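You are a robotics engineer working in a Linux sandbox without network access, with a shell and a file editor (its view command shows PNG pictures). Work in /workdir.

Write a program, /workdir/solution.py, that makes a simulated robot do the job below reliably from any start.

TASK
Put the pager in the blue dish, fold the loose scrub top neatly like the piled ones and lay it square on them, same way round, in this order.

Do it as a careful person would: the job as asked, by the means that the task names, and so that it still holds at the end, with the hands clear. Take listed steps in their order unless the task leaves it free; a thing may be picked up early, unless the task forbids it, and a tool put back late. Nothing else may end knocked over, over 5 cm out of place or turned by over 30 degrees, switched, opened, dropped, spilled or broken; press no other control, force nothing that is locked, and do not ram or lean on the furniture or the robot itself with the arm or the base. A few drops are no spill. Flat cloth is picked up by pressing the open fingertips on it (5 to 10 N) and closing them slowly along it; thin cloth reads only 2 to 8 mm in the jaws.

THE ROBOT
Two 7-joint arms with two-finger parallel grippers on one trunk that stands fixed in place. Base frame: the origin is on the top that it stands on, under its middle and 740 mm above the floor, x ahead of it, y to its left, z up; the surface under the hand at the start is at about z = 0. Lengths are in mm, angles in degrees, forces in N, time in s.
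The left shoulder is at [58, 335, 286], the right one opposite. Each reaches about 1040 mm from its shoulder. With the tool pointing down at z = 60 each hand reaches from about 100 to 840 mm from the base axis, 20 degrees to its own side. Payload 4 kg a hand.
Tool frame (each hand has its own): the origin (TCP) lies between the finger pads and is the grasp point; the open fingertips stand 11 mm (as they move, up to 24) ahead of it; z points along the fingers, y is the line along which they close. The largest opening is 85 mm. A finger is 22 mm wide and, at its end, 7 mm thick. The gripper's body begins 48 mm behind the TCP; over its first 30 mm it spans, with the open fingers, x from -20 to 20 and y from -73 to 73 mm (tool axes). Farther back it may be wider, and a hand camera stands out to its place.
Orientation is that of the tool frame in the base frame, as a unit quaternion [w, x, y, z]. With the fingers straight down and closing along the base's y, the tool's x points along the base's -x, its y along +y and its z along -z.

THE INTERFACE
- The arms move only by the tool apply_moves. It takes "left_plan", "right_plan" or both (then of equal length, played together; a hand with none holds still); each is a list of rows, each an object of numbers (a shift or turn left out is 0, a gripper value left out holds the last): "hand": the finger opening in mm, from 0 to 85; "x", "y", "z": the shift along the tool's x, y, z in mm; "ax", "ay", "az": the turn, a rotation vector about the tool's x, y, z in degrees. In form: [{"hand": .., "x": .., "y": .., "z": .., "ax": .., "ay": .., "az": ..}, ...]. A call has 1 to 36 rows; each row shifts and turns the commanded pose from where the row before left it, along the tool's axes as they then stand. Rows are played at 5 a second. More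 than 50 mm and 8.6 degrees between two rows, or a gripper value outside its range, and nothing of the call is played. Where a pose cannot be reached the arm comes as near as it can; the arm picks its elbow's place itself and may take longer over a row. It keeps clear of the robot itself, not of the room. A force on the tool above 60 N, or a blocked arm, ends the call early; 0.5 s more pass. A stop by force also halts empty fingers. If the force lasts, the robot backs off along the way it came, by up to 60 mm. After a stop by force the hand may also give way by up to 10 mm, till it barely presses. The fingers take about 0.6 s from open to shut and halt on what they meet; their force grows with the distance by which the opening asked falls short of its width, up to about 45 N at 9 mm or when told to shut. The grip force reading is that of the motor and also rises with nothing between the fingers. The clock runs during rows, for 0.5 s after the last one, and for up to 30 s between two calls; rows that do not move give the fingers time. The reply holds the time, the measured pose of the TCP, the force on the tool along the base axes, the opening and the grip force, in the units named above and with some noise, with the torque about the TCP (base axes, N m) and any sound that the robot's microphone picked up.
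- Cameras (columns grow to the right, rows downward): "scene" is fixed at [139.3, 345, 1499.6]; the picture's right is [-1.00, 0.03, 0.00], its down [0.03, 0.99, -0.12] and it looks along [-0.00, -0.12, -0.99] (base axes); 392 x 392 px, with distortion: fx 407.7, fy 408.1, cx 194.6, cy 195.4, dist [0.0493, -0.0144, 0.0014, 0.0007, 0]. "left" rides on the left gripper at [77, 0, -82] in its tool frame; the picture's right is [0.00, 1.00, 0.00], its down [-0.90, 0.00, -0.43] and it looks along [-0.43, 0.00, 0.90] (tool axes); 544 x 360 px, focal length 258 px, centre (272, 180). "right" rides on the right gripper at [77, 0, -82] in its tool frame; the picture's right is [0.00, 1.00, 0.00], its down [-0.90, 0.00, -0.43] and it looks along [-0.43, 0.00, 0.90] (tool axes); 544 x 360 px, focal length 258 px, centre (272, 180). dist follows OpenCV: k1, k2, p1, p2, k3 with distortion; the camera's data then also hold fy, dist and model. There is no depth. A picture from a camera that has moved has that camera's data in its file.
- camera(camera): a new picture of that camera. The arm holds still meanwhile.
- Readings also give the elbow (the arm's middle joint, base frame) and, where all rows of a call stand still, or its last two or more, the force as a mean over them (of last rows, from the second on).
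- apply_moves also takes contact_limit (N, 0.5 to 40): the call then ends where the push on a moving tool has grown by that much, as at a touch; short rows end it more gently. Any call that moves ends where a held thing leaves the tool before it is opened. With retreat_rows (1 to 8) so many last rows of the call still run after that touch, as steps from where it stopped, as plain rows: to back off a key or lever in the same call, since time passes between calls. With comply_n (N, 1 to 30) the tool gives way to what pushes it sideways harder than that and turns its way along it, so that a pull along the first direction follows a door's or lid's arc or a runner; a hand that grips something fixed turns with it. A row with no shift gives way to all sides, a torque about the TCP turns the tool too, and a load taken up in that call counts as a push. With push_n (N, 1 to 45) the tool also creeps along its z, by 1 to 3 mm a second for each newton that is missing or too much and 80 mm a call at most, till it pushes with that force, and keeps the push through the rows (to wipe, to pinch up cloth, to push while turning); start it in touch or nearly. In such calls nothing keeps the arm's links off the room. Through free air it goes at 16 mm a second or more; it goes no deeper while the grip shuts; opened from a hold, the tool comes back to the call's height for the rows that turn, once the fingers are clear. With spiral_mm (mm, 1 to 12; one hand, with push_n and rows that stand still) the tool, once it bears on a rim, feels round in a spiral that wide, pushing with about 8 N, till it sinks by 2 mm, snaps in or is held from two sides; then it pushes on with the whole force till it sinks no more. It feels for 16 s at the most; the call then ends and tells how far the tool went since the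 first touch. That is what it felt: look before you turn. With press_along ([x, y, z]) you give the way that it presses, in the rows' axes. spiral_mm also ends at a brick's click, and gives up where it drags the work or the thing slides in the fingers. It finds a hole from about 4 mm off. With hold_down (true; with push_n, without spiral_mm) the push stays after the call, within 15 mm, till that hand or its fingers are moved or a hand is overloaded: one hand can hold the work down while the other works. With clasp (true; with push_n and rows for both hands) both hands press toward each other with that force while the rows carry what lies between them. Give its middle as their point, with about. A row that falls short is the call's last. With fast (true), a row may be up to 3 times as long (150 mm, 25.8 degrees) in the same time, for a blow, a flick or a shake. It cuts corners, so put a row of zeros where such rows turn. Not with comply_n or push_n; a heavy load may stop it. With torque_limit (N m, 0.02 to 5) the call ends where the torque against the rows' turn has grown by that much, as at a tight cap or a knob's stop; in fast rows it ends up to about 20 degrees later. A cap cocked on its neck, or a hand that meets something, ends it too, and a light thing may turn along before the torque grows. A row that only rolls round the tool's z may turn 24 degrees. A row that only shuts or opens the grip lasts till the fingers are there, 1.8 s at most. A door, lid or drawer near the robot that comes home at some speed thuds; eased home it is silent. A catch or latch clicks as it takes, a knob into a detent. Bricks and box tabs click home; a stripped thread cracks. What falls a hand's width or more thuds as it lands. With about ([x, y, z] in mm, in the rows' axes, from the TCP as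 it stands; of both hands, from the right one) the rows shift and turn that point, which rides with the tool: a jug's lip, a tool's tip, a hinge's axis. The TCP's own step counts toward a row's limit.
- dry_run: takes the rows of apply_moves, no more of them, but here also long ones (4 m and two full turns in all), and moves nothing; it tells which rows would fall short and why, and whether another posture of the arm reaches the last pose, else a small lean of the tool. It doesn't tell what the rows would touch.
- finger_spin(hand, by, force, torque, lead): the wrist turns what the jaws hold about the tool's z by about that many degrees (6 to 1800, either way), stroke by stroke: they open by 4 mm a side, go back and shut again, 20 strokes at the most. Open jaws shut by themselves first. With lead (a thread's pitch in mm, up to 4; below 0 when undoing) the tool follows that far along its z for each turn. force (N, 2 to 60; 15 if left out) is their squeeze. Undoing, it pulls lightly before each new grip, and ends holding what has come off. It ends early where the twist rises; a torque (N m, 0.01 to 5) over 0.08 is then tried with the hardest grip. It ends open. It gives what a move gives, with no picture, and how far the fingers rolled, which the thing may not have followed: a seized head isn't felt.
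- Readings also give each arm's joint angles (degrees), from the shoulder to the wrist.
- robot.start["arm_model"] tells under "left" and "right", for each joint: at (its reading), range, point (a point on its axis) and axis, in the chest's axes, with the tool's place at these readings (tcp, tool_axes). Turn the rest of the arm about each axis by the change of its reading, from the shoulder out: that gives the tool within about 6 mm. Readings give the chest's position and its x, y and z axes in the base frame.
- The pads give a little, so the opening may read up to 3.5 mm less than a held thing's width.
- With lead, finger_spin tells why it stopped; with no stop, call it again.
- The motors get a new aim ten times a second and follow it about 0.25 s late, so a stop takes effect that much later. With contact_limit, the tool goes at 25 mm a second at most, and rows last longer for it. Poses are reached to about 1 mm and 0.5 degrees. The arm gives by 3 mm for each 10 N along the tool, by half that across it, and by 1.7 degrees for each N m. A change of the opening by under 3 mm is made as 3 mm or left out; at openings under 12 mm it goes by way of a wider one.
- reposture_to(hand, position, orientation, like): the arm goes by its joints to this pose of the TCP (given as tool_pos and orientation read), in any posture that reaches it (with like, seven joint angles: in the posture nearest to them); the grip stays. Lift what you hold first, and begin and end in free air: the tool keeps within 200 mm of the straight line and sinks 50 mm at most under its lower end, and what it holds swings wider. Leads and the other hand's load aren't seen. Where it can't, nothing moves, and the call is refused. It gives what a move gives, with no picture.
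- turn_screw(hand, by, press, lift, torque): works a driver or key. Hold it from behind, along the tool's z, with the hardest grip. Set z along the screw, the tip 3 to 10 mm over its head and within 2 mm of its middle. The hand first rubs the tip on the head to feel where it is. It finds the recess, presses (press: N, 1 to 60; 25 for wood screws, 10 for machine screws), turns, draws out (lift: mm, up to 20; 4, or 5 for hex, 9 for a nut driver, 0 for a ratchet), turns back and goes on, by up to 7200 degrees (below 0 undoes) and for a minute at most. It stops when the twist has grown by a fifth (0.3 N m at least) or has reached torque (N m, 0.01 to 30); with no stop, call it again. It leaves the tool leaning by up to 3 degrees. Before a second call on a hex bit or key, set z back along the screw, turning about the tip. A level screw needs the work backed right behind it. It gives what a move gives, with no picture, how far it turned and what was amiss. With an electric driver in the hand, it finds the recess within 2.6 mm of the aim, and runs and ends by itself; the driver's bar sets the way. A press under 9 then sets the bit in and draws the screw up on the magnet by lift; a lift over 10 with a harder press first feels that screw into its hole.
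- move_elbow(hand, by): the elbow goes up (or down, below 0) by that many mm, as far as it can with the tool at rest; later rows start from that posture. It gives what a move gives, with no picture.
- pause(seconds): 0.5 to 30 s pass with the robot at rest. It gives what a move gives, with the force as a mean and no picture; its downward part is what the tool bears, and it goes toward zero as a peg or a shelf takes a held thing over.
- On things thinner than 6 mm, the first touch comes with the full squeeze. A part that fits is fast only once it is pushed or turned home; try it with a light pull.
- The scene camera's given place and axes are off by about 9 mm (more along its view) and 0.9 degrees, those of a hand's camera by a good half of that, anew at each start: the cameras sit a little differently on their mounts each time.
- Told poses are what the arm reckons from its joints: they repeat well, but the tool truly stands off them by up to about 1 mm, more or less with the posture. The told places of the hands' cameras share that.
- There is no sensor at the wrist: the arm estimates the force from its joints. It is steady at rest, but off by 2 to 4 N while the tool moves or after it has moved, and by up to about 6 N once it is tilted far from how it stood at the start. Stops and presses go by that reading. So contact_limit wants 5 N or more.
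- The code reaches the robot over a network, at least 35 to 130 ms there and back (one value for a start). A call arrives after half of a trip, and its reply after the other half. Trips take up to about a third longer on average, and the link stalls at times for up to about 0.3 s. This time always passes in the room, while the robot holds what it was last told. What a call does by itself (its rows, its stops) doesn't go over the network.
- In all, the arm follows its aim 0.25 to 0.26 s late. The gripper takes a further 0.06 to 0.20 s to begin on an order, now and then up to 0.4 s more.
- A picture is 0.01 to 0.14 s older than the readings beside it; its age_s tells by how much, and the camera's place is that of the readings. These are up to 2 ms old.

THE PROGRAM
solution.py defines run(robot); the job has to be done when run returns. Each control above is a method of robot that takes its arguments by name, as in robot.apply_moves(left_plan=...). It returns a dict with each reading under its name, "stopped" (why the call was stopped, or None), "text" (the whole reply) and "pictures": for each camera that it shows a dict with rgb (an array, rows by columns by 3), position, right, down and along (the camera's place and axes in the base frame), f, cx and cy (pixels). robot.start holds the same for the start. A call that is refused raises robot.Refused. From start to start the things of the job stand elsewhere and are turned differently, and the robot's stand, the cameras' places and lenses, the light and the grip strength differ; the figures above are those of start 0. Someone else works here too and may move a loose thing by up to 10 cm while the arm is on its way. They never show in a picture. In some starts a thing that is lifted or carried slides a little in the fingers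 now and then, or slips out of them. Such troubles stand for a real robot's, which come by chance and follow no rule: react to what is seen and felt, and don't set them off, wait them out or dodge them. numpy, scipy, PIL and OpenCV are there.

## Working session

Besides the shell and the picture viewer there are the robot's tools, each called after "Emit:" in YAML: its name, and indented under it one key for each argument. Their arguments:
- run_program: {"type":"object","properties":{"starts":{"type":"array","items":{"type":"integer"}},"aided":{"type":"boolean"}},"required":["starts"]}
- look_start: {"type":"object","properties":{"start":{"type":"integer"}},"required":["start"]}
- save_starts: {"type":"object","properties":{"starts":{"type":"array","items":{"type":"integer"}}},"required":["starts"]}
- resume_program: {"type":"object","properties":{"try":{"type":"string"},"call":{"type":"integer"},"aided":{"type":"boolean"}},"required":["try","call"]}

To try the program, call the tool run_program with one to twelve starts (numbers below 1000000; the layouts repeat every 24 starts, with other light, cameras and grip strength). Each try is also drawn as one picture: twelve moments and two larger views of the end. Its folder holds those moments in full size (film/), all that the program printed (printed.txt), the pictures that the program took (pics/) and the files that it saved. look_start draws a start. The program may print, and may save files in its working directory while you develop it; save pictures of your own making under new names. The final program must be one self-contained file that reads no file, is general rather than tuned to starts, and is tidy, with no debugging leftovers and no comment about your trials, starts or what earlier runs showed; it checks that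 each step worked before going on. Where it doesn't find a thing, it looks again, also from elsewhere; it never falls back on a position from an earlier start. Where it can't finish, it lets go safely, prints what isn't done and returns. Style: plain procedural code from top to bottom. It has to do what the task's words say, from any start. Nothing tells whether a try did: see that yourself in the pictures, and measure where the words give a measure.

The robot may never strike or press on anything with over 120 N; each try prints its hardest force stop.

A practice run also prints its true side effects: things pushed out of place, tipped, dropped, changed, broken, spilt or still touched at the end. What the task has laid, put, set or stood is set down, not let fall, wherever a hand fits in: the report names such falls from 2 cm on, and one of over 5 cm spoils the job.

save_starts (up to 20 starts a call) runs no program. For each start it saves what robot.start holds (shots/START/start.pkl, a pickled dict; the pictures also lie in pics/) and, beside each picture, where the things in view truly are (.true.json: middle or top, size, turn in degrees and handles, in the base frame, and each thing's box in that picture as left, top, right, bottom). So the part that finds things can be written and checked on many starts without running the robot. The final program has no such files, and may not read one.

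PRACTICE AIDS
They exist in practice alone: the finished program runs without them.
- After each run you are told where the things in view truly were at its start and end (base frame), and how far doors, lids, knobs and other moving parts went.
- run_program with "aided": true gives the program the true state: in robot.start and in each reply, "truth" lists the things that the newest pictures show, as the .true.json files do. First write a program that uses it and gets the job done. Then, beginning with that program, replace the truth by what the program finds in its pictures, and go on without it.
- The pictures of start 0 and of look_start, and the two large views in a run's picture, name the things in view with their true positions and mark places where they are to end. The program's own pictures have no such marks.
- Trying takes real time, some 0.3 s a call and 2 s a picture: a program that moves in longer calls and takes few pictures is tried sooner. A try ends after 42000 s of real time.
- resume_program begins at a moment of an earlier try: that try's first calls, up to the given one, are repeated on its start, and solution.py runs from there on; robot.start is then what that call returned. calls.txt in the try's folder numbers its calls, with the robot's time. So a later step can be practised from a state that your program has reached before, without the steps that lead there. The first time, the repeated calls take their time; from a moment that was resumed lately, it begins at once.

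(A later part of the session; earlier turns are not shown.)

```bash
cd /workdir; cat src/d_steps.py
```

```text
# ---------------------------------------------------------------- looking

def calibrate(hand, picture):
    """How a hand's camera sits on its mount, by this picture and the earlier ones."""
    opening, errors = reading(hand, "width"), state["mount errors"][hand]
    if opening > 80 and len(errors) < 5:
        error = mount_error(picture, pose_of(hand), opening)
        if error is not None:
            errors.append(error)
            dbg('  mount', hand, error * [1, 1, 1, 57.3]) #DBG
    return np.median(errors, 0) if errors else np.zeros(4)


def look(hand):
    """A new, prepared picture from a hand's camera."""
    picture = state["robot"].camera(camera=hand)["pictures"][hand]
    dbg_look(hand, picture) #DBG
    state["pictures"][hand] = prepare(picture, pose_of(hand), reading(hand, "width"), calibrate(hand, picture))
    return state["pictures"][hand]


def viewpoint(hand, xy, z, heading):
    """An aim at height z that shows xy; where the hand has to lean, it stays back."""
    lean, inward = 6 * unit(heading) * (z > 350), -unit(outward(hand, xy))
    for back in range(0, 400, 20):
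        target = aim(hand, xy + back * inward, z, heading, lean)
        if z * np.tan(np.radians((lean - target[4:]) @ inward)) < back + 40:
            break
    return target


def hover(spots):
    """Brings the open hands to where they show {hand: (xy, z, heading)}."""
    travel({hand: viewpoint(hand, *spot) for hand, spot in spots.items()})


def seek(hand, name, spot, find):
    """Looks from (xy, z, heading) till find() sees the thing, from higher up and other sides if need be."""
    xy, z, heading = spot
    for higher, turn in ((0, 0), (100, -35), (min(300, 520 - z), 25)):
        hover({hand: (xy, z + higher, heading + turn)})
        found = find([look(hand)])
        if found is not None:
            return found
        dbg('  not seen:', name) #DBG
    raise Trouble(f"could not find {name}")


def easy_heading(hand, xy, heading):
    """This heading or its opposite: the one that winds the wrist less and keeps the camera off the robot."""
    out = outward(hand, xy)

    def trouble(angle):
        posts = (np.zeros(2), SHOULDER[HANDS[hand == "left"]][:2])
        return abs(angle - out) + 2 * max(0, 150 - min(norm(xy + 77 * unit(angle) - post) for post in posts))

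    return min((out + wrap(heading + turn - out) for turn in (0, 180)), key=trouble)


# ---------------------------------------------------------------- carrying cloth

def retake(hands):
    """After a slip: a hand that still holds goes back, and the other pinches the cloth up where it fell."""
    stopped = state["reply"]["stopped"] or ""
    lost = [hand for hand in hands if reading(hand, "width") < 0.3 or f"({hand} hand)" in stopped]
    gone = {hand: aim_now(hand) - state["pinched at"][hand] for hand in hands}
    if max(norm(way[:3]) for way in gone.values()) > 280:
        raise Trouble("the top slipped out of the fingers in mid-air")
    print("The top slipped out of the fingers; taking it anew.")
    dbg_status('SLIP') #DBG
    move({hand: [shifted(state["pinched at"][hand], z=150 if hand in lost else 8)] for hand in hands}, 25)
    for hand in lost:
        (xy, heading, lean), manner, edge, before = state["pinches"][hand]
        drawn_along = gone[hand][:2] * (0.35 if len(hands) == 1 else 0.1)
        shift = seek(hand, "the cloth that slipped", (xy, 190, heading),
                     lambda pictures: outline_shift(before, pictures, xy, drawn_along, edge))
        pinch({hand: (xy + shift, heading, lean)}, *manner)
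    dbg_peek() #DBG


def carry(ways, step=35):
    """Carries pinched cloth through {hand: [(xy, z, heading), ...]}, and takes it anew if it slips."""
    for tries_left in (2, 1, 0):
        with contextlib.suppress(Slip):
            move({hand: [aim(hand, *point) for point in way] for hand, way in ways.items()}, step)
            dbg_status('carried') #DBG
            if all(reading(hand, "width") >= 0.3 for hand in ways):
                return
        if tries_left:
            retake(ways)
    raise Trouble("the top would not stay in the fingers")


# ---------------------------------------------------------------- places
# In the room's frame x = 0 is the table's far edge and y = 0 the side of the pile.
# The top is folded in a lane along the robot's front: x = 0 is its near fold, y = 0 its hem.

def room(x, y):
    return to_base(state["room"], (x, y))


def in_room(xy):
    return to_local(state["room"], xy)


def lane(x, y):
    return to_base(state["lane"], (x, y))


def facing(angle):
    return state["lane"][1] + angle


def off_pile(points):
    return clearance(state["pile"], PILE_SIZE, points)


def set_room(edge, pile):
    side = to_local(edge, to_base(pile, PILE_OUTLINE))[:, 1].max() + 8
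    state["room"], state["pile"] = (to_base(edge, (0, side)), edge[1]), pile


def set_lane():
    """Lays the lane clear of the pile, the dish, the arms' feet and the table's edges.

    Its side is 1 if it lies to the robot's left, where both hands reach the hem, and -1 if it
    lies to the right, where both reach the shoulders.
    """
    origins = np.stack(np.meshgrid(np.arange(80, 190, 3.0), np.arange(-600, 0, 3.0)), -1).reshape(-1, 1, 2)
    cloth = [(x, y) for x in range(0, 391, 39) for y in (0, 40, 80, 120, 250, 400, 550)]
    choices = []
    for angle in range(-15, 16):
        frames = (origins, angle)
        pile = off_pile(to_base(frames, cloth)).min(1)
        hand, collar = (clearance(state["dish"], DISH_SIZE, to_base(frames, points)).min(1) for points in
                        ([(-45, 640), (0, 655)], [(60, 685), (135, 670), (210, 685), (340, 625)]))
        depths = -in_room(to_base(frames, [(415, 550), (275, 650), (0, 0)]))[..., 0]
        feet = -to_local(frames, [SHOULDER[name][:2] for name in HANDS])[..., 0].max(1)
        wishes = ((pile, 44, 4), (pile, 56, 0.1), (hand, 12, 2), (collar, 0, 0.1), (feet, 100, 0.5),
                  (depths.min(1), 22, 1), (TABLE_DEPTH - depths.max(1), 0, 2))
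        cost = sum(weight * np.maximum(least - gap, 0) ** 2 for gap, least, weight in wishes)
        ahead, aside = (to_base(frames, (0, -HEM / 2))[:, 0] @ axes_of((0, angle)).T).T
        cost = cost + 2 * angle ** 2 + 0.1 * (ahead - 167) ** 2 + 0.02 * (abs(aside) - 210) ** 2
        choices.append((cost.min(), angle, origins[cost.argmin(), 0]))
    _, angle, origin = min(choices)
    state["lane"] = (origin, float(angle))
    state["side"] = 1 if lane(0, -HEM / 2)[1] > 0 else -1


# ---------------------------------------------------------------- the steps

def survey():
    """Finds the table's edge, the pile, the loose top, the dish and the pager."""
    finders = {"edge": find_table_edge,
               "pile": lambda pictures: find_pile(pictures, (450, 0), 850, 50),
               "top": lambda pictures: find_loose_top(pictures, (450, 0), 850),
               "dish": lambda pictures: find_dish(pictures, (450, 0), 850),
               "pager": lambda pictures: find_pager(pictures[-1:], (350, -200), 550)
               or find_pager(pictures[-2:-1], (350, 200), 550)}
    found = dict.fromkeys(finders)
    for hand in HANDS:
        if hand in state["reply"]["pictures"]:
            calibrate(hand, state["reply"]["pictures"][hand])
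    for spots in (((380, 300), (380, -300)), ((450, 50), (680, -470)), ((250, 600), (300, -100))):
        travel({hand: aim(hand, spot, 490, 0, (12, 0)) for hand, spot in zip(HANDS, spots)})
        pictures = [look(hand) for hand in HANDS]
        found = {name: found[name] or find(pictures) for name, find in finders.items()}
        if all(found.values()):
            state.update(found)
            set_room(found["edge"], found["pile"])
            dbg('survey', {k: (v[0].round().tolist(), round(v[1], 1)) for k, v in found.items()}) #DBG
            return
    raise Trouble("could not find the " + " or the ".join(name for name in found if not found[name]))


def locate_pager(hand, near):
    """The pager's frame as seen from right above it."""
    for _ in range(4):
        pager = seek(hand, "the pager", (near[0], 150, easy_heading(hand, near[0], near[1])),
                     lambda pictures: find_pager(pictures, near[0], 1.1 * reading(hand, "tool_pos")[2]))
        dbg('  pager', pager[0], round(pager[1]), round(state['score'], 2)) #DBG
        if norm(pager[0] - pose_of(hand)[0][:2]) < 25 and pose_of(hand)[0][2] < 200:
            break
        near = pager
    return pager


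def pick_pager(hand, pager):
    """Grips the pager across its width, with the fingertips just clear of what it lies on.

    If a finger lands on something beside it, they go down again less open.
    """
    heading = easy_heading(hand, pager[0], pager[1])
    for opening in (70, 55):
        move({hand: [aim(hand, pager[0], z, heading, level=True) for z in (90, 50)]}, opening=opening)
        move({hand: [aim(hand, pager[0], 22, heading, level=True)]}, 10, contact_limit=8)
        dbg_status('down on the pager') #DBG
        if aim_now(hand)[2] < 34:
            break
    if state["reply"]["stopped"]:
        rise([hand], 5)
    set_opening([hand], 37)
    dbg_status('gripped') #DBG
    if abs(reading(hand, "width") - PAGER_SIZE[1]) > 6:
        raise Trouble("the fingers missed the pager")
    return aim_now(hand)[2]


def bring_pager(hand, grip_height):
    """Carries the pager low over the table and sets it down in the dish, wherever that now is."""
    start, dish, z = aim_now(hand), state["dish"], grip_height + 45
    heading = easy_heading(hand, dish[0], dish[1] + 90)
    ys = in_room(start[:2])[1], in_room(dish[0])[1]
    way = [shifted(start, z=45)]
    if abs(ys[1] - ys[0]) > 250:
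        way += [aim(hand, room(-150, y), z, turn) for y, turn in zip(np.linspace(*ys, 5)[[1, 3]], (start[3], heading))]
    way.append(aim(hand, dish[0], z, heading))
    move({hand: way}, 35)
    if not arrived(hand, way[-1], 15):
        rise([hand], 70)
        untwist(hand, shifted(way[-1], z=70))
        move({hand: way[-1:]})
    seen = find_outline([look(hand)], "dish", rectangle(DISH_SIZE), dish, DISH_HEIGHT - 2)
    for higher in (130, 260):
        if seen is None:
            move({hand: [aim(hand, dish[0], z + higher, heading)]})
            seen = find_dish([look(hand)], dish[0], 300)
    if seen is None:
        raise Trouble("could not find the dish")
    state["dish"], heading = seen, heading + wrap(seen[1] + 90 - heading, 180)
    move({hand: [aim(hand, seen[0], height, heading, level=True) for height in (z, z - 12)]})
    for limit in (6, 8):
        move({hand: [aim(hand, seen[0], 22, heading, level=True)]}, 10, contact_limit=limit)
        if aim_now(hand)[2] < grip_height + 9:
            break
    if reading(hand, "width") < PAGER_SIZE[1] - 6:
        raise Trouble("the pager slipped out of the fingers")
    if not arrived(hand, xyz(seen[0], grip_height), 20):
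        raise Trouble("the pager did not get down into the dish")
    dbg_status('set down') #DBG
    set_opening([hand], 62)
    rise([hand], 60)


def put_pager_in_dish():
    upright = np.zeros((1, 2))
    hand = min(HANDS, key=lambda hand: sum(strain(hand, xyz(state[name][0], 25), upright)[0]
                                           for name in ("pager", "dish")))
    other = HANDS[hand == "left"]
    hover({other: (SHOULDER[other][:2] + (330, 150 if other == "left" else -150), 350, 0)})
    pager = state["pager"]
    for _ in range(7):
        pager = locate_pager(hand, pager)
        if norm(pager[0] - state["dish"][0]) < 200:
            state["dish"] = seek(hand, "the dish", (state["dish"][0], 220, aim_now(hand)[3]),
                                 lambda pictures: find_dish(pictures, state["dish"][0], 300))
            corners = to_local(state["dish"], to_base(pager, rectangle(PAGER_SIZE)))
            dbg('  in dish', abs(corners).max(0)) #DBG
            if np.all(abs(corners) < np.array(DISH_SIZE) / 2):
                return
        try:
            bring_pager(hand, pick_pager(hand, pager))
        except Trouble as trouble:
            print(f"Taking the pager anew: {trouble}.")
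            let_go()
        now = aim_now(hand)
        pager = (now[:2], now[3])
    raise Trouble("the pager would not stay in the fingers")


def over_pile(turn=-90):
    return state["pile"][0], 440, state["pile"][1] + turn


def over_packet():
    return state["packet"][0], 440, state["packet"][1] - 90 * state["side"]


def locate_pile(turn=-90):
    return seek("right", "the pile", over_pile(turn),
                lambda pictures: find_pile(pictures, state["pile"][0], 420, state.get("pile height", 60) - 10))


def measure_pile():
    """Finds the pile's place and, by a light touch, its height."""
    set_room(state["edge"], locate_pile())
    xy, heading = state["pile"][0], aim_now("right")[3]
    move({"right": [aim("right", xy, 150, heading, level=True)]})
    move({"right": [aim("right", xy, 20, heading, level=True)]}, 10, contact_limit=7)
    state["pile height"] = aim_now("right")[2] - tip_height(aim_now("right"), 85)
    dbg_status('pile height %.1f' % state["pile height"]) #DBG
    rise(["right"], 150)


def locate_shoulder():
    """The loose top's frame as seen from right above its flat shoulder."""
    top = state["top"]
    for _ in range(4):
        hover({"left": (to_base(top, (-55, -230)), 150, top[1] - 28)})
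        seen = find_outline([look("left")], "cloth", neck_outline(-330, -60), top, 3, 30)
        if seen is not None and norm(to_local(top, to_base(seen, (-55, -230))) - (-55, -230)) < 20:
            return seen
        middle = to_base(top, (-150, -50))
        top = seen or seek("left", "the loose top", (middle, 480, top[1]),
                           lambda pictures: find_loose_top(pictures, middle, 600))
    raise Trouble("could not find the loose top's shoulder")


def spread_top():
    """Lifts the top by a shoulder and the hem's corner on that side, and lays it out in the lane, face up."""
    set_lane()
    dbg('lane', state["lane"], state["side"]) #DBG
    top, flip = locate_shoulder(), 90 * (state["side"] - 1)
    pinch({"left": (to_base(top, (shoulder_x(232) - 6.5, -232)), top[1] - 28, 0)})
    carry({"left": [(to_base(top, (-70, -120)), 220, top[1] + 20)]})
    corner = seek("right", "the hem's corner", (to_base(top, (-145, -365)), 170, top[1] + 150 + flip),
                  lambda pictures: find_hem_corner(pictures, top))
    dbg('corner', corner[0], round(corner[1])) #DBG
    pinch({"right": (to_base(corner, (23, 23)), corner[1] + 90 + flip, 0)}, height=-1, corners=["right"])
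    near = 115 + max(to_local(state["lane"], SHOULDER[hand][:2])[0] for hand in HANDS)
    far = 453
    while far > 350 and (min(off_pile(lane(far - 5, y)) for y in (25, 125)) < 40 or in_room(lane(far, 605))[0] > 20):
        far -= 5
    dbg('near', near, 'far', far) #DBG
    way = [(238, 630), (near + 120, 600), (near, far - near + 35), (far - 300, 340), (far, 40)]
    left = [(278, 425, 330, 45), (258, 545, 500, 70)] + [(x, 605, z, 70) for x, z in way]
< truncated lines 329-352 >
...find_hem)


def table_width(frame, point):
    """How far the table reaches from a point of a frame, straight across the lane."""
    return -in_room(to_base(frame, point))[0] / unit(facing(0) - state["room"][1])[0]


def hem_at_fold(pictures):
    """The hem's edge where it is to be folded, in the body's frame; its usual place if it touches the pile."""
    usual = np.array([HEM, -min(161, table_width(state["body"], (HEM + 22, 0)) - 34)])
    hem = edge_point(pictures, state["body"], usual, 180, z=3)
    return usual if hem is None and off_pile(to_base(state["body"], usual)) < 33 else hem


def turn_over():
    """Lifts the top by its far fold line and lays it face down toward the robot, that side folded in."""
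    _, neck, hem = look_at_top(-150, 130, hem_at_fold)
    spots = to_base(neck, (shoulder_x(150) - 18, -150)), to_base(state["body"], hem + (22, 0))
    dbg('hem', hem, 'spots', spots) #DBG
    heading = facing(90 * state["side"])
    pinch({hand: (spot, heading, 0) for hand, spot in zip(HANDS, spots)}, 56, -0.5, corners=["right"])
    past_edge = table_width(state["lane"], (0, 450)) < 460
    hang = [(488, 520), (488, 400)] if past_edge else [(560, 540), (470, 450)]
    way = [(to_local(state["lane"], spots[0])[0] - 28, 100), (338, 540), *hang, (288, 300), (70, 110), (0, 33)]
    carry({hand: [(lane(x, y), z, heading) for x, z in way] for hand, y in zip(HANDS, (631, 25))})
    release(facing(180), [(20, 0, 0), (22, 15, 0)])
    state["body"] = (lane(135, 666), facing(90))


def fold_far_side():
    """Folds the far side in by its sleeve and the hem's corner."""
    pictures, _, (near, far) = look_at_top(-250, 60, lambda shown: find_strip_end(shown, state["body"], (125, 255)))
    body, heading = state["body"], facing(90 * state["side"])
    reach = min(table_width(body, (-120, 0)) - 20, 275)
    sleeve = edge_point(pictures, body, (shoulder_x(reach - 15), 15 - reach), 0, 20, 3)
    fold = edge_point(pictures, body, (-100, 138), 90)
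    if sleeve is None or fold is None:
        raise Trouble("the top does not lie flat")
    half, width = np.clip(SHOULDER_WIDTH - fold[1] - 4, 130, 142), HEM_WIDTH - (0 if state["side"] > 0 else 15)
    spots = {"left": np.array([sleeve[0] - 36, -reach]), "right": far + (22, 22)}
    travels = {"left": 2 * (reach - half - 27), "right": max(18, 2 * (near[1] - far[1] - width - 44))}
    dbg('near', near, 'far', far, 'fold', fold, 'sleeve', sleeve, 'reach', reach, 'travels', travels) #DBG
    pinch({hand: (to_base(body, spot), heading, 0) for hand, spot in spots.items()}, height=0, corners=["right"])
    ways = {}
    for hand, spot in spots.items():
        radius = (travels[hand] - 18) / 2
        arc = [(18 + radius * (1 - c), 29 + 0.9 * radius * s) for c, s in map(unit, range(30, 180, 30))]
        ways[hand] = [(to_base(body, spot + (0, y)), z, heading) for y, z in arc + [(travels[hand], 36)]]
    carry(ways, 25)
    release(facing(180), [(31, 0, 0), (33, 15, 0)])


def look_at_strip():
    """Checks the top as folded lengthwise. Gives the picture of its neck, its hem's corners and its chest's middle."""
    halves = (SHOULDER_WIDTH / 2,) * 2
    pictures, _, corners = look_at_top(-110, 110, lambda pictures: find_strip_end(pictures, state["body"], halves))
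    sides = [edge_point(pictures, state["body"], (-150, side * halves[0]), side * 90, 160) for side in (1, -1)]
    dbg('strip', corners, sides, [edge_point(pictures, state["body"], (x, -141), -90, 8) for x in (-40, -70, -100, -130)]) #DBG
    if any(side is None for side in sides) or corners[0][1] - corners[1][1] > HEM_WIDTH + 45:
        raise Trouble("the sides did not stay folded")
    return pictures, corners, (sides[0] + sides[1]) / 2


def bite_corners(left, right, toward):
    """Bites two corners of the strip, given in the body's frame. Gives the frame of that end, x along the strip."""
    spots = dict(zip(HANDS, to_base(state["body"], [left, right])))
    middle = (spots["left"] + spots["right"]) / 2
    end = (middle, azimuth(to_base(state["body"], toward) - middle))
    heading = end[1] - 90 * state["side"]
    hover({hand: (spot, 200, heading) for hand, spot in spots.items()})
    pinch({hand: (spot, heading, 0) for hand, spot in spots.items()}, 42, 3, end[1], 4, corners=HANDS)
    state["bites"] = {hand: to_local(end, spot) for hand, spot in spots.items()}
    dbg_peek() #DBG
    return end


def carry_end(*legs):
    """Carries the bitten end along legs of (frame, [(x, z, slope of the cloth), ...]); a slanting end stays so."""
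    carry({hand: [(to_base(frame, (x - inset * unit(slope)[0], 0.99 * y)), 24 + z - inset * unit(slope)[1],
                   frame[1] - 90 * state["side"]) for frame, way in legs for x, z, slope in way]
           for hand, (inset, y) in state["bites"].items()})


def lay_end_down(frame, way):
    """Brings the bitten end down low and taut along a way, and strokes it flat."""
    carry_end((frame, way))
    release(frame[1], [(0, -3, 0), (55, -3, 0), (57, 15, 0)])


def fold_hem_over():
    """Draws the strip toward the pile by its hem, and folds the hem over to the shoulders: face down."""
    _, (near, far), chest = look_at_strip()
    hem = bite_corners(far + (15, 6), near + (15, -6), chest)
    carry_end((hem, [(27, 80, 130), (57, 200, 110), (-23, 260, 130), (-133, 260, 140), (22, 280, 90), (110, 265, 60)]))
    guess = (to_base(hem, (402 - COLLAR_TIP, 0)), hem[1])
    pictures = [look(hand) for hand in HANDS]
    neck = ((find_outline(pictures, "cloth", neck_outline(-125, 125), guess, 4) or guess)[0], hem[1])
    sides = [edge_point(pictures, neck, (-110, side * SHOULDER_WIDTH / 2), side * 90, 100) for side in (1, -1)]
    chest = to_base(neck, (-110, 0) if any(side is None for side in sides) else (sides[0] + sides[1]) / 2)
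    chest = (chest, azimuth(chest - hem[0]))
    dbg('mid-arc', neck[0], sides, 'axis', hem[1], chest[1]) #DBG
    lay_end_down(chest, [(-105, 190, 45), (-48, 90, 25), (-20, 36, 10), (0, 18, 0)])
    state["packet"] = (to_base(chest, (110 + COLLAR_TIP - PILE_SIZE[0] / 2, 0)), chest[1])


def fold_shoulders_over():
    """Draws the strip beside the pile by its shoulders, and folds them over the hem: face up.

    The hands stay low, or the sleeves would fall open.
    """
    pictures, corners, _ = look_at_strip()
    shoulders = find_shoulders(pictures, state["body"])
    dbg('shoulders', shoulders) #DBG
    if shoulders is None:
        raise Trouble("could not find the strip's shoulders")
    neck = bite_corners(shoulders[0] + (-25, -9), shoulders[1] + (-25, 9), np.mean(corners, 0))
    guess = (room(-385, 232), state["room"][1] + 192)
    carry_end((neck, [(-15, 50, 150)]),
              (guess, [(-420, 80, 140), (-575, 100, 130), (-450, 130, 100), (-340, 115, 50), (-170, 115, 28)]))
    pictures = [look(hand) for hand in HANDS]
    sides = [edge_point(pictures, guess, (-70, side * HEM_WIDTH / 2), side * 90, 80, 10, 70) for side in (1, -1)]
    end = edge_point(pictures, guess, (0, 0), 0, 220, 6, 70)
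    aside = 0 if any(side is None for side in sides) else (sides[0][1] + sides[1][1]) / 2
    hem = to_base(guess, (0 if end is None else end[0], aside))
    hem = (hem, azimuth(hem - to_base(guess, (-575, 0))))
    dbg('mid-arc', sides, end, in_room(hem[0]), hem[1] - state["room"][1]) #DBG
    lay_end_down(hem, [(-66, 120, 24), (-6, 115, 20), (20, 70, 12), (30, 32, 6), (34, 14, 0)])
    state["packet"] = (to_base(hem, (85 - PILE_SIZE[0] / 2, 0)), hem[1])


def fold_across():
    if state["side"] > 0:
        fold_hem_over()
    else:
        fold_shoulders_over()


def turn_packet():
    """Slides the folded top round so that both hands reach its collar, clear of the robot's post."""
    if state["side"] > 0:
        (x, y, turn), lag, presses = (-275, 238, 24), 12, (85, -130)
    else:
        (x, y, turn), lag, presses = (-160, 215, 172), 4, (-130, 80)
    start, angle = state["packet"]
    end = room(x, y)

    def in_reach(heading):
        return strain("right", xyz(to_base((end, heading), (145, -105)), 95), -19 * unit(heading)[None])[0] < 900

    while state["side"] > 0 and turn > 2 and not in_reach(state["room"][1] + turn + lag):
        turn -= 1
    dbg('turn', turn) #DBG
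    turn = wrap(state["room"][1] + turn - angle)
    frames = [(start + (end - start) * share, angle + turn * share) for share in np.linspace(0, 1, 11)]
    press_and_slide({hand: [(to_base(frame, (press, 0)), frame[1] + 90 * (state["side"] - 1)) for frame in frames]
                     for hand, press in zip(HANDS, presses)}, 17, 4, 60)
    state["packet"] = (end, angle + turn + lag)


def locate_packet():
    """The folded top's frame (origin between its shoulders), its length from there and its width."""
    guess, side = state["packet"], state["side"]
    packet, length = seek("left", "the folded top", over_packet(), lambda pictures: find_packet(pictures, guess))
    if side < 0:
        untwist("left", aim_now("left"))
    hover({hand: (to_base(packet, (-35, y * side)), 140, packet[1] - 90 * side) for hand, y in zip(HANDS, (150, -55))})
    shoulders = find_shoulders([look(hand) for hand in HANDS], packet)
    dbg('packet', packet, 'length', length, 'near', shoulders) #DBG
    if shoulders is None:
        raise Trouble("could not find the folded top's shoulders")
    return (to_base(packet, shoulders.mean(0)), packet[1]), length, shoulders[0, 1] - shoulders[1, 1]


def carry_packet(frame, way, floor=0):
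    """Carries the packet's held end through [(x, z), ...] of a frame."""
    ways = {hand: [] for hand in HANDS}
    for hand, (y, lean) in state["grips"].items():
        for x, z in way:
            xy = to_base(frame, (x, y))
            ways[hand].append((xy, 24 + floor + z, frame[1] - 90, lean * unit(outward(hand, xy))))
    carry(ways, 32)


def lay_on_pile():
    """Takes the packet by its shoulders and hem and lays it on the pile, fold first.

    A face-down packet turns over on the way. A face-up one goes to a pile that the left
    hand only reaches leaning, and that lean makes it hang a little aside.
    """
    side, floor = state["side"], state["pile height"]
    hover({"left": over_packet(), "right": over_pile(90)})
    views = [locate_pile(turn) for turn in (90, -90)]
    pile = state["pile"] = ((views[0][0] + views[1][0]) / 2, views[0][1] + wrap(views[1][1] - views[0][1]) / 2)
    packet, length, width = locate_packet()
    half, heading, hem = width / 2 - 42, packet[1] - 90 * side, 2 * length - 640
    state["grips"] = {"left": (half, 0 if side > 0 else 42), "right": (-half, 0)}
    opening, creep = 85, 36
    inside = float(np.clip(hem + 35 - opening, 22, 40)) if side > 0 else 30
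    dbg('inside', inside) #DBG
    spots = {hand: to_base(packet, (-inside - opening / 2, y * side)) for hand, (y, _) in state["grips"].items()}
    lean = 0 if side > 0 else norm(aim("left", to_base(pile, (70, -half)), floor + 35, pile[1] + 90)[4:])
    pinch({"left": (spots["left"], heading, lean), "right": (spots["right"], heading, 0)},
          opening, -2, packet[1] + 180, 10, creep, inside + 8 if side > 0 else 0)
    dbg_peek() #DBG

    held, hang = (to_base(packet, (-inside - opening / 2 - creep, 0)), heading + 90), length - inside - opening
    lift = [(-10, 60), (-50, 190), (-110, 310), (-130, 400)] if side > 0 else [(0, 400)]
    carry_packet(held, lift)
    ahead, aside, turn = (5, 0, -1) if side > 0 else (3, -4, 0)
    fold = (to_base(pile, (ahead - length / 2, aside)), pile[1] + 180 + turn)
    between = ((to_base(held, (lift[-1][0], 0)) + fold[0]) / 2, held[1] + wrap(fold[1] - held[1]) / 2)
    carry_packet(between, [(0, 430)])
    landing = fold if side > 0 else (to_base(fold, (5, 23)), fold[1])
    carry_packet(landing, [(30, hang + 70), (30, hang + 25), (20, hang - 10), (-25, hang - 55)], floor)
    carry_packet(fold, [(-120, hang - 130), (70 - hang, 90), (-hang, 25) if side > 0 else (14 - hang, 76)], floor)
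    if side > 0:
        release(pile[1], [(44, 2, 12), (88 + inside, -3, 24), (123 + inside, -11, 24)])
    else:
        unpinch(pile[1], opening, floor)
        hover({"left": (room(-200, 400), 300, facing(0))})
        dbg_extra(81) #DBG
        for y in (-half - 10, half + 10):
            stroke = [(to_base(pile, (x, y)), pile[1] + 90) for x in np.linspace(104, 142, 9)]
            press_and_slide({"right": stroke}, floor + 7, 5, 0)


def check_result():
    """Looks whether the top lies square on the pile, lettering up."""
    pile, z = state["pile"], state["pile height"]
    place = np.add(LETTERING, (PILE_SIZE[0] / 2 - COLLAR_TIP, 0))

    def find(pictures):
        words = lettering(pictures, to_base(pile, place), 110, z + 22)
        return words and (*words, patches(pictures, "cloth", pile[0], 400, z + 12)[0]["border"])

    hover({"left": (room(-200, 400), 300, facing(0)), "right": over_pile()})
    middle, angle, border = seek("right", "the lettering", over_pile(), find)
    shift = to_local(pile, middle) - place
    overhang = abs(to_local(pile, border)).max(0) - np.array(PILE_SIZE) / 2
    dbg('lettering', shift, wrap(angle - pile[1] - 90, 180), 'overhang', overhang) #DBG
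    dbg_extra() #DBG
    if np.any(abs(shift) > (45, 25)) or max(overhang) > 25 or abs(wrap(angle - pile[1] - 90, 180)) > 11:
        raise Trouble("the top does not lie square on the pile")


def let_go():
    """Lowers what the hands hold till it rests, opens them and lifts them clear."""
    holding = [hand for hand in HANDS if 0.3 < reading(hand, "width") < PAGER_SIZE[1] + 6]
    if holding:
        move({hand: [shifted(aim_now(hand), z=min(0, 26 - aim_now(hand)[2]))] for hand in holding}, contact_limit=8)
    low = [hand for hand in HANDS if aim_now(hand)[2] < 200]
    if low or holding:
        set_opening(set(low + holding), 62)
        rise(set(low + holding), 100)


STEPS = [("finding the things", survey), ("putting the pager in the dish", put_pager_in_dish),
         ("measuring the pile", measure_pile), ("spreading the top", spread_top),
         ("turning it over", turn_over), ("folding its far side", fold_far_side),
         ("folding it across", fold_across), ("turning the packet", turn_packet),
         ("laying it on the pile", lay_on_pile), ("checking that it lies square", check_result)]


def run(robot):
    state.update({"robot": robot, "reply": robot.start, "pictures": {}, "pinches": {},
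                  "mount errors": {hand: [] for hand in HANDS}})
    first = dbg_begin(robot) #DBG
    for index, (_, step) in enumerate(STEPS):
        if dbg_step(index, first): continue #DBG
        try:
            step()
        except (Trouble, robot.Refused) as trouble:
            print(f"Stopped: {trouble}. Not done: {', '.join(name for name, _ in STEPS[index:])}.")
            try:
                let_go()
            except (Trouble, robot.Refused) as trouble:
                print(f"Could not clear the hands: {trouble}.")
            return
    print("The pager is in the dish and the folded top lies on the pile.")
```

```bash
cd /workdir; cat src/a_head.py src/b_motion.py
```

```text
"""Put the pager in the blue dish, then fold the loose scrub top and lay it on the pile.

The top is spread face up, turned over with one side folded, and folded on the other side.
It is then folded across by whichever end both hands reach, and laid on the pile face up.
Every step starts from a new picture.
Lengths are in mm, angles in degrees. A frame is (origin xy, azimuth of its x axis).
"""
import contextlib

import cv2
import numpy as np
from scipy.spatial.transform import Rotation

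HANDS = ("left", "right")
SHOULDER = {"left": np.array([58.0, 335.0, 286.0]), "right": np.array([58.0, -335.0, 286.0])}
UPPER_ARM, FOREARM, HAND, TIPS = 420.0, 314.0, 309.0, 20.0

TABLE_DEPTH = 715.0
PAGER_SIZE, PAGER_HEIGHT = (72.0, 46.0), 20.0
DISH_SIZE, DISH_HEIGHT = (150.0, 110.0), 25.0
PILE_SIZE = (368.0, 282.0)
PILE_OUTLINE = [(-181, -140), (148, -140), (157, -90), (176, -76), (162, -35), (162, 35),
                (176, 76), (157, 90), (148, 140), (-181, 140), (-181, -140)]

# The top's cut: x runs from the middle of the neck away from the hem, y to the left of that.
NECKLINE = [(0, 0), (3, 35), (10, 60), (20, 76), (2, 91), (-41, 208), (-126, 364)]
COLLAR_TIP, HEM = 20.0, -660.0
LETTERING = (-172.0, -75.0)
SHOULDER_WIDTH, HEM_WIDTH = 280.0, 277.0

state = {}


class Trouble(Exception):
    """A step did not work out."""


class Slip(Trouble):
    """What the fingers held has left them."""


# ---------------------------------------------------------------- geometry

def unit(angle):
    return np.array([np.cos(np.radians(angle)), np.sin(np.radians(angle))])


def azimuth(vector):
    return float(np.degrees(np.arctan2(vector[1], vector[0])))


def wrap(angle, period=360.0):
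    return (angle + period / 2) % period - period / 2


def norm(vector):
    return float(np.linalg.norm(vector))


def xyz(xy, z):
    return np.array([xy[0], xy[1], z], float)


def axes_of(frame):
    return np.array([unit(frame[1]), unit(frame[1] + 90)])


def to_base(frame, points):
    return frame[0] + np.asarray(points, float) @ axes_of(frame)


def to_local(frame, points):
    return (np.asarray(points, float) - frame[0]) @ axes_of(frame).T


def rectangle(size):
    x, y = size[0] / 2, size[1] / 2
    return [(x, -y), (x, y), (-x, y), (-x, -y), (x, -y)]


def clearance(frame, size, points):
    """How far points lie outside a rectangle about a frame's origin; negative inside it."""
    beyond = abs(to_local(frame, points)) - np.array(size) / 2
    return np.linalg.norm(np.maximum(beyond, 0), axis=-1) + np.minimum(beyond.max(-1), 0)


def shoulder_x(y):
    """Where the top's upper edge is, at y from its middle."""
    return float(np.interp(abs(y), [p[1] for p in NECKLINE], [p[0] for p in NECKLINE]))


def neck_outline(right, left):
    """The top's upper edge from y = right to y = left."""
    ys = sorted({right, left} | {s * y for _, y in NECKLINE for s in (-1, 1) if right < s * y < left})
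    return [(shoulder_x(y), y) for y in ys]


# ---------------------------------------------------------------- arms
# An aim is (x, y, z, heading, lean x, lean y): the fingers point down with the camera on the
# side of the heading, and are then leaned about their tips by so many degrees toward x and y.

def reading(hand, name):
    return state["reply"][f"{hand}_{name}"]


def pose_of(hand):
    w, x, y, z = reading(hand, "orientation")
    return np.array(reading(hand, "tool_pos"), float), Rotation.from_quat([x, y, z, w]).as_matrix()


def orientation(heading, lean):
    c, s = unit(heading)
    down = np.array([[c, s, 0], [s, -c, 0], [0, 0, -1]])
    return Rotation.from_rotvec([lean[1], -lean[0], 0], degrees=True).as_matrix() @ down


def tip_swing(axes):
    """How far a lean about the TCP carries the fingertips."""
    return TIPS * (axes[:, 2] + (0, 0, 1))


def pose_at(target):
    axes = orientation(target[3], target[4:])
    return target[:3] - tip_swing(axes), axes


def outward(hand, position):
    return azimuth(position[:2] - SHOULDER[hand][:2])


def aim_now(hand):
    """The hand's present aim, its heading counted the way the wrist is wound."""
    position, axes = pose_of(hand)
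    lean = np.degrees(np.arccos(np.clip(-axes[2, 2], -1, 1))) * unit(azimuth(axes[:, 2]))
    heading = -azimuth(orientation(0, lean).T @ axes[:, 0])
    wound = outward(hand, position) + reading(hand, "joint angles")[6] * (-1 if hand == "left" else 1)
    return np.array([*(position + tip_swing(axes)), wound + wrap(heading - wound), *lean])


def strain(hand, position, leans):
    """For each lean, how far the arm is outside its easy range at this place, or its wrist behind the table."""
    tilt = np.radians(np.linalg.norm(leans, axis=1))
    fingers = np.column_stack([np.radians(leans) * np.sinc(tilt / np.pi)[:, None], -np.cos(tilt)])
    wrist = position - (0, 0, TIPS) - (HAND + TIPS) * fingers - SHOULDER[hand]
    span, radius = np.linalg.norm(wrist, axis=1), np.linalg.norm(wrist[:, :2], axis=1)
    bend = np.arccos(np.clip((FOREARM ** 2 + span ** 2 - UPPER_ARM ** 2) / (2 * FOREARM * span), -1, 1))
    slope = np.arctan2(wrist[:, 2], radius) - bend
    forearm = np.column_stack([np.cos(slope)[:, None] * wrist[:, :2] / radius[:, None], np.sin(slope)])
    kink = np.degrees(np.arccos(np.clip((forearm * fingers).sum(1), -1, 1)))
    excess = [3 * (span - 711), 3 * (275 - span), 10 * (kink - 106), 150 - radius]
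    if "room" in state:
        excess.append(-3 * (to_local(state["room"], (wrist + SHOULDER[hand])[:, :2])[:, 0] + TABLE_DEPTH))
    return (np.maximum(excess, 0) ** 2).sum(0)


def aim(hand, xy, z, heading, lean=(0, 0), level=False):
    """An aim with the asked lean, or the nearest one in easy reach; level keeps the fingertips level."""
    span = np.arange(-76, 77, 2.0)
    changes = span[:, None] * unit(heading) if level else np.stack(np.meshgrid(span, span), -1).reshape(-1, 2)
    position = xyz(xy, z)
    lean = lean + changes[np.argmin(strain(hand, position, lean + changes) + (changes ** 2).sum(1))]
    out = outward(hand, position)
    return np.array([*position, out + wrap(heading - out), *lean])


def shifted(start, xy=(0, 0), z=0):
    return start + [xy[0], xy[1], z, 0, 0, 0]


def play(paths, openings=(), **options):
    """Plays one row for each aim of each hand's path; the first rows set these openings."""
    for first in range(0, max(map(len, paths.values())), 36):
        plans = {}
        for hand, path in paths.items():
            position, axes = pose_of(hand)
            rows = plans[f"{hand}_plan"] = []
            for k, target in enumerate(path[first:first + 36], first):
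                goal, goal_axes = pose_at(target)
                shift = axes.T @ (goal - position)
                turn = Rotation.from_matrix(axes.T @ goal_axes).as_rotvec(degrees=True)
                shift, turn = shift * 49.5 / max(49.5, norm(shift)), turn * 8.5 / max(8.5, norm(turn))
                position, axes = position + axes @ shift, axes @ Rotation.from_rotvec(turn, degrees=True).as_matrix()
                rows.append(dict(zip(("x", "y", "z", "ax", "ay", "az"), np.round([*shift, *turn], 3).tolist())))
                if k < len(openings):
                    rows[-1]["hand"] = float(openings[k])
        state["reply"] = state["robot"].apply_moves(**plans, **options)
        dbg_call(paths, first, options) #DBG
        stopped = state["reply"]["stopped"]
        if stopped and "contact_limit" in options:
            return
        if stopped:
            raise Slip("it slipped out of the fingers") if "left the tool" in stopped else Trouble(stopped)


def move(ways, step=45, opening=None, **options):
    """Moves the hands together through their lists of aims, by at most step mm a row."""
    paths = {hand: [aim_now(hand)] for hand in ways}
    for targets in zip(*ways.values()):
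        changes = [target - paths[hand][-1] for hand, target in zip(ways, targets)]
        count = int(np.ceil(max(max(norm(change[:3]) / step, norm(change[3:]) / 7.5, 1) for change in changes)))
        for hand, change in zip(ways, changes):
            start = paths[hand][-1]
            paths[hand] += [start + change * k / count for k in range(1, count + 1)]
    play({hand: path[1:] for hand, path in paths.items()}, [] if opening is None else [opening], **options)


def arrived(hand, target, slack):
    return norm(target[:3] - aim_now(hand)[:3]) < slack


def reposture(hand, target):
    """Brings the arm to an aim by its joints, with the elbow up. Tells whether it could."""
    sign, out = (-1 if hand == "left" else 1), outward(hand, target)
    position, axes = pose_at(target)
    x, y, z, w = Rotation.from_matrix(axes).as_quat().tolist()
    like = [sign * out, 30, 0, 80, 0, 70, sign * float(target[3] - out)]
    dbg('   untwist', hand, target.round(), reading(hand, "joint angles")) #DBG
    try:
        state["reply"] = state["robot"].reposture_to(hand=hand, position=position.tolist(), orientation=[w, x, y, z],
                                                     like=like)
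    except state["robot"].Refused as refusal:
        dbg('   refused', str(refusal)[:150]) #DBG
        return False
    dbg('   ->', reading(hand, "joint angles")) #DBG
    return True


def untwist(hand, target):
    """Brings the arm to an aim in free air with its elbow up; by way of a roomier place if need be."""
    if reposture(hand, target):
        return
    roomy = SHOULDER[hand][:2] + 420 * unit(np.clip(outward(hand, target), -45, 45))
    if reposture(hand, aim(hand, roomy, max(target[2], 200), target[3])):
        move({hand: [target]})
        dbg('   -> via', reading(hand, "joint angles")) #DBG
    if not arrived(hand, target, 40):
        raise Trouble(f"the {hand} arm cannot get there")


def travel(targets):
    """Brings the open hands through free air to {hand: aim}, unless they are there."""
    if any(norm(target - aim_now(hand)) > 6 or reading(hand, "width") < 80 for hand, target in targets.items()):
        move({hand: [target] for hand, target in targets.items()}, opening=85)
    for hand, target in targets.items():
        if norm(target - aim_now(hand)) > 40 or abs(reading(hand, "joint angles")[2]) > 60:
            untwist(hand, target)


def set_opening(hands, opening):
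    play({hand: [aim_now(hand)] for hand in hands}, [opening])


def rise(hands, by=80, opening=None):
    move({hand: [shifted(aim_now(hand), z=by)] for hand in hands}, opening=opening)


def tip_height(target, opening=0):
    """How high an aim is when the fingertips touch the table."""
    axes = orientation(target[3], target[4:])
    return TIPS - axes[2, 2] * (np.interp(opening, [0, 40, 60, 85], [23, 22, 19, 11]) - TIPS) + 11 * abs(axes[2, 0])


def holds(hand):
    return 1.0 < reading(hand, "width") < 25


def lean_grip(hand, lean):
    """Leans a hand that has pinched up a ridge along that ridge, its grip loosened so as not to twist it."""
    start = aim_now(hand)
    target = np.array([*start[:4], *(lean * unit(outward(hand, start)))])
    target[2] = tip_height(target) + 7
    set_opening([hand], 30)
    move({hand: [shifted(start, z=4), target]})
    set_opening([hand], 0)
    dbg_status('leaned %d' % lean) #DBG


def pinch(spots, opening=36, height=1.5, inward=None, tilt=0, creep=0, sweep=0, corners=()):
    """Pinches up cloth at {hand: (xy, heading, lean to take on afterward)}; corners names the hands at one.

    At an edge, inward points onto the cloth: tilt lowers the outer finger, which first sweeps
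    the edge inward with the inner one in the air, and the hand creeps inward as it shuts.
    """
    manner = (opening, height, inward, tilt, creep, sweep, corners)
    way = np.zeros(2) if inward is None else unit(inward)
    todo = list(spots)
    for attempt in range(3):
        ways = {}
        for hand in todo:
            xy, heading, _ = spots[hand]
            target = aim(hand, xy, 22, heading, tilt * way, level=True)
            down = shifted(target, z=height + tip_height(target) - 22)
            steep = down + [0, 0, 6, 0, *(9 * way)] if sweep else down
            ways[hand] = [shifted(steep, -sweep * way, z) for z in (70, 40, 10, 4, 0)]
            if sweep:
                ways[hand] += [shifted(steep, -share * sweep * way) for share in (0.75, 0.5, 0.25, 0)] + [down]
        move(ways, opening=opening)
        if not all(arrived(hand, aims[-1], 20) for hand, aims in ways.items()):
            dbg('   approach fell short') #DBG
            move({hand: [shifted(aims[-1], z=30), aims[-1]] for hand, aims in ways.items()})
        shares = np.array([0, *np.linspace(0, 1, max(7, round(opening / 7))), 1])
        play({hand: [shifted(aim_now(hand), share * creep * way) for share in shares] for hand in todo},
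             opening * (1 - shares), push_n=7.5 + attempt)
        dbg_status('pinch') #DBG
        todo = [hand for hand in todo if not holds(hand)]
        if not todo:
            break
        opening = min(85, opening + 8)
        rise(todo, 40, opening)
    else:
        raise Trouble("the fingers could not pinch up the cloth")
    for hand, spot in spots.items():
        if spot[2]:
            lean_grip(hand, spot[2])
        edge = None if hand in corners else spot[1] + 90
        state["pinches"][hand] = spot, manner, edge, list(state["pictures"].values())
    state["pinched at"] = {hand: aim_now(hand) for hand in HANDS}


def release(direction, stroke, opening=36):
    """Opens the hands and strokes the cloth's end flat along a direction, through [(distance, rise, lean), ...]."""
    dips = {hand: opening / 2 * abs(pose_of(hand)[1][2, 1]) for hand in HANDS}
    play({hand: [shifted(aim_now(hand), z=max(0, dip - 4))] for hand, dip in dips.items()}, [opening])
    way, starts = unit(direction), {hand: aim_now(hand) for hand in HANDS}
    move({hand: [aim(hand, now[:2] + d * way, now[2] + z, now[3], now[4:] + lean * way) for d, z, lean in stroke]
          for hand, now in starts.items()}, 15)
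    rise(HANDS, 85)


def unpinch(direction, opening, floor):
    """Sets pinched ridges down so that their feet trail toward a direction, and draws them out that way."""
    way, dip, arcs, paths = unit(direction), 0.2, {}, {}
    shares = np.array([0, 0, 0, 0, *np.linspace(0.15, 1, 11)])

    def tilt_error(target):
        closing = orientation(target[3], target[4:])[:, 1]
        return abs(closing[2] * np.sign(closing[:2] @ way) + dip)

    for hand, outboard in zip(HANDS, (unit(direction - 90), unit(direction + 90))):
        start = aim_now(hand)
        turn = np.array([0, 0, 0, 1, 0, 0] if norm(start[4:]) > 40 else [0, 0, 0, 0, *way])
        ends = [aim(hand, start[:2] + x * way + y * outboard, floor + 35, start[3], start[4:])
                for x, y in ((-42, 0), (opening / 2 + 3, 4))]
        first, last = (min((end + angle * turn for angle in range(-50, 51)), key=tilt_error) for end in ends)
        paths[hand] = np.linspace(first, last, len(shares))
        for share, target in zip(shares, paths[hand]):
            target[2] = floor + 7 - 3 * share + tip_height(target, share * opening) + share * opening / 2 * dip
        arcs[hand] = [shifted(paths[hand][0], x * way, z) for x, z in ((33, 50), (17, 33), (5, 16), (0, 5))]
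    move(arcs, 10)
    play(paths, opening * shares)
    dbg_status('drawn'); dbg_peek() #DBG
    rise(HANDS)


def press_and_slide(ways, z, push, opening):
    """Presses the fingertips lightly on the cloth at height z and slides it along {hand: [(xy, heading), ...]}."""
    paths = {}
    for hand, way in ways.items():
        aims = [aim(hand, xy, z + 19, heading, level=True) for xy, heading in way]
        paths[hand] = [shifted(target, z=tip_height(target, opening) - 19) for target in aims]
    move({hand: [shifted(path[0], z=75)] for hand, path in paths.items()}, opening=opening)
    move({hand: [shifted(path[0], z=10), path[0]] for hand, path in paths.items()}, 25)
    play({hand: path[:1] * 3 + path for hand, path in paths.items()}, push_n=push)
    dbg_status('slid') #DBG
    rise(ways)
```

```bash
cd /workdir; cat dev/x_349f.py; cat dev/exp.sh; cat src/z_debug.py; ls dev; ls -d tries/* 2>/dev/null | tail; ls
```

```text
RESUME = ('110_start349', 6)
STOP = 7
def x_look():
    back = aim_now("left")
    hover({"left": (to_base(state["packet"], (60, -10)), 230, state["packet"][1] - 90), "right": (to_base(state["packet"], (-260, 40)), 200, state["packet"][1])}); look("left")
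def x_step():
    now = {h: aim_now(h) for h in HANDS}; ang = now['left'][3] + 90
    hem = ((now['left'][:2] + now['right'][:2]) / 2 - 110 * unit(ang), ang)
    dz = (now['left'][2] - now['right'][2]) / 2 / 0.866
    state['bites'] = {h: (s * dz, to_local(hem, now[h][:2])[1] / 0.99) for h, s in zip(HANDS, (-1, 1))}
    dbg('bites', state['bites'], hem); dbg_status('resumed')
    guess = (to_base(hem, (402 - COLLAR_TIP, 0)), hem[1])
    pictures = [look(hand) for hand in HANDS]
    neck = ((find_outline(pictures, "cloth", neck_outline(-125, 125), guess, 4) or guess)[0], hem[1])
    sides = [edge_point(pictures, neck, (-110, side * SHOULDER_WIDTH / 2), side * 90, 100) for side in (1, -1)]
    chest = to_base(neck, (-110, 0) if any(side is None for side in sides) else (sides[0] + sides[1]) / 2)
    chest = state["chest"] = (chest, azimuth(chest - hem[0]))
    dbg('mid-arc', neck[0], sides, 'axis', hem[1], chest[1])
    x_lay(chest)
    state["packet"] = (to_base(chest, (110 + COLLAR_TIP - PILE_SIZE[0] / 2, 0)), chest[1])
    dbg('packet', state["packet"], 'to', room(-275, 238))
    x_look()
def x_lay(chest):
    carry_end((chest, [(-105, 190, 45), (-48, 90, 25), (-20, 36, 10), (0, 18, 0)])); dbg('aims', [aim_now(h) for h in HANDS]); dbg_peek()
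    release(chest[1], [(0, -3, 0), (55, -3, 0), (57, 15, 0)])
def x_turn():
    turn_packet(); x_look()
STEPS[6] = ("x", x_step); STEPS[7] = ("x", x_turn)
STOP = 6
def x_lay(chest):
    way = [(-105, 190, 45), (-44, 90, 25), (-12, 40, 10), (10, 22, 0)]
    leans = {"left": (-52, 0), "right": (-34, 14)}
    carry({hand: [(to_base(chest, (x - inset * unit(slope)[0], 0.99 * y)), 24 + z - inset * unit(slope)[1],
                   chest[1] - 90, (1 - slope / 70) * to_base((0, chest[1]), leans[hand])) for x, z, slope in way]
           for hand, (inset, y) in state["bites"].items()})
    dbg('aims', [aim_now(h) for h in HANDS], [reading(h, 'elbow') for h in HANDS]); dbg_peek()
    release(chest[1], [(0, -1, 0), (55, -1, 0), (57, 15, 0)])
#!/bin/bash
# exp.sh file : sources + experiment file -> solution.py
cd /workdir; cat src/[a-z]_*.py "$1" > solution.py; python3 -m py_compile solution.py && echo built


# dev only
import os, pickle, time
np.set_printoptions(precision=1, suppress=True, linewidth=200)
RESUME = None  #RESUME
STOP = 99
D = {"t0": time.time(), "n": 0, "truth": None}
def fmt(a):
    if isinstance(a, (float, np.floating)): return '%.4g' % a
    if isinstance(a, dict): return '{' + ', '.join(f'{k}: {fmt(v)}' for k, v in a.items()) + '}'
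    if isinstance(a, (list, tuple)): return '(' + ' '.join(map(fmt, a)) + ')'
    return str(a)
def dbg(*a):
    with open('log.txt', 'a') as f: print(*map(fmt, a), file=f)
def dbg_status(tag):
    r = state["reply"]
    dbg(' ', tag, 't=%.0f/%.0f' % (r['time_s'], time.time() - D['t0']), r['stopped'] and 'STOP' or '', *[f"|{h[0]} {[round(v) for v in r[h+'_tool_pos']]} w{r[h+'_width']} F{[round(v) for v in r[h+'_contact_force']]} j3={round(r[h+'_joint angles'][2])}" for h in HANDS])
def dbg_call(paths, first, options):
    if state["reply"]["stopped"]: dbg('   STOPPED', state["reply"]["stopped"][:90])
    for h, p in paths.items():
        t = p[min(len(p), first + 36) - 1]; pos, R = pose_of(h)
        e = norm(pos - pose_at(t)[0]); a = np.degrees(Rotation.from_matrix(R.T @ orientation(t[3], t[4:])).magnitude())
        if (e > 6.5 or a > 2.5) and not options: dbg('   SHORT', h, round(e, 1), round(a, 1), t.round(), reading(h, 'joint angles'))
def dbg_truth():
    for t in D["truth"] or []:
        if t['name'] == 'teal scrub top' and t['centre'] != D.get('last'):
            f = lambda a: [int(v) for v in a]; c = t['own_corners']; D['last'] = t['centre']
            dbg('   TRUE H-', f(c[0]), 'H+', f(c[1]), 'T+', f(c[2]), 'T-', f(c[3]), 'neck', f(t['neck']), 'top', t['top_z'])
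            if D['step'] >= 8:
                fr = state['packet'] if t['centre'][2] < 40 else state['pile']
                if D['step'] == 9 or t['centre'][2] < 40: dbg('   CORNERS', [tuple(f(to_local(fr, q[:2]))) + (int(q[2]),) for q in t['corners']], 'neck', f(to_local(fr, t['neck'][:2])), 'H', [f(to_local(fr, q[:2])) for q in c[:2]], t['lies_open'])
def dbg_look(hand, picture):
    dbg_truth()
    pickle.dump((picture, pose_of(hand), reading(hand, 'width'), state["mount errors"][hand]), open('look%02d_%d_%s.pkl' % (D['n'], D['step'], hand[0]), 'wb')); D['n'] += 1
def dbg_peek():
    for hand in HANDS:
        p = state["robot"].camera(camera=hand)["pictures"][hand]; dbg_truth()
        cv2.imwrite('peek%02d_%d_%s.png' % (D['n'], D['step'], hand[0]), p['rgb'][:, :, ::-1]); D['n'] += 1
class Spy:
    def __init__(s, robot): s.robot = robot; s.Refused = robot.Refused; s.calls = 0
    def __getattr__(s, name):
        def call(**k):
            s.calls += 1; r = getattr(s.robot, name)(**k)
            if name == 'camera': D["truth"] = r.get('truth')
            return r
        return call
def dbg_begin(robot):
    state["robot"] = Spy(robot)
    if not RESUME or robot.start.get('time_s', 9) < 1: return 0
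    state.update(pickle.load(open(f'/workdir/runs/{RESUME[0]}/state{RESUME[1]}.pk', 'rb')))
    state["reply"] = robot.start if 'left_tool_pos' in robot.start else robot.pause(seconds=0.5)
    return RESUME[1]
def dbg_step(index, first):
    if index < first or index > STOP: return True
    D['step'] = index
    pickle.dump({k: v for k, v in state.items() if k not in ('robot', 'reply', 'pictures', 'pinches')}, open(f'state{index}.pk', 'wb'))
    dbg('==', index, STEPS[index][0], 'calls', state["robot"].calls, 't=%.0f/%.0f' % (state["reply"]['time_s'], time.time() - D['t0']))
def dbg_extra(tag=91):
    pile = state["pile"]; step, D['step'] = D['step'], tag; back = aim_now("right"); heading = pile[1] + (90 if tag < 90 else -90)
    for x in (-65, 65):
        hover({"right": (to_base(pile, (x - 10, 10 if tag < 90 else -50 if state['side'] < 0 else -10)), 320, heading)}); look("right")
    D['step'] = step
def dbg_packet(): pass
__pycache__
a0.png
a1.png
b0.png
b1.png
both.sh
build.sh
bv2.sh
bview.sh
c0.png
c1.png
chk.py
counter
eh.sh
endstat.py
endview.py
exp.sh
exp_cross1.py
exp_cross2.py
exp_cross3.py
exp_folds1.py
exp_roll.py
exp_route3.py
exp_s2.py
exp_spread1.py
exp_tent1.py
exp_tent2.py
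exp_transfer1.py
fin.py
fin6.sh
final_v1.py
final_v3.py
final_v4.py
final_v5.py
final_v6.py
final_v7.py
final_v8.py
final_v9.py
fk.py
flip.py
grid.py
h.png
height.py
hemspot.py
hmap.py
hp.sh
inject.txt
lanes.py
lanes2.py
last.sh
lastlook.py
lib.py
m0.png
m1.png
mock.py
mont.py
off.py
packview.py
peeks.py
pk.py
pk2.py
planB.py
relaims.py
restate.py
sheet.py
src_A_only_1430
src_v1
src_v2
src_v3
src_v4
src_v5
src_v6
src_v6draft
src_v7
src_v8
src_v9
stage.py
stages.py
stages2.py
strips.py
t.png
t1.png
t2.png
t3.png
t_cal.py
t_find.py
t_pk.png
t_shift.py
tile.py
u.png
v.json
vars.sh
widths.py
x_211.py
x_307.py
x_307b.py
x_307c.py
x_313.py
x_317.py
x_324.py
x_326.py
x_326b.py
x_326c.py
x_326d.py
x_326e.py
x_326f.py
x_338.py
x_349.py
x_349b.py
x_349c.py
x_349d.py
x_349e.py
x_349f.py
x_hem.py
x_hem2.py
x_ik.py
x_inject.py
x_rel1.py
x_rel2.py
x_rel3.py
x_rel4.py
x_rel5.py
x_rel6.py
__pycache__
dev
pics
runs
shots
solution.py
src
start0
```

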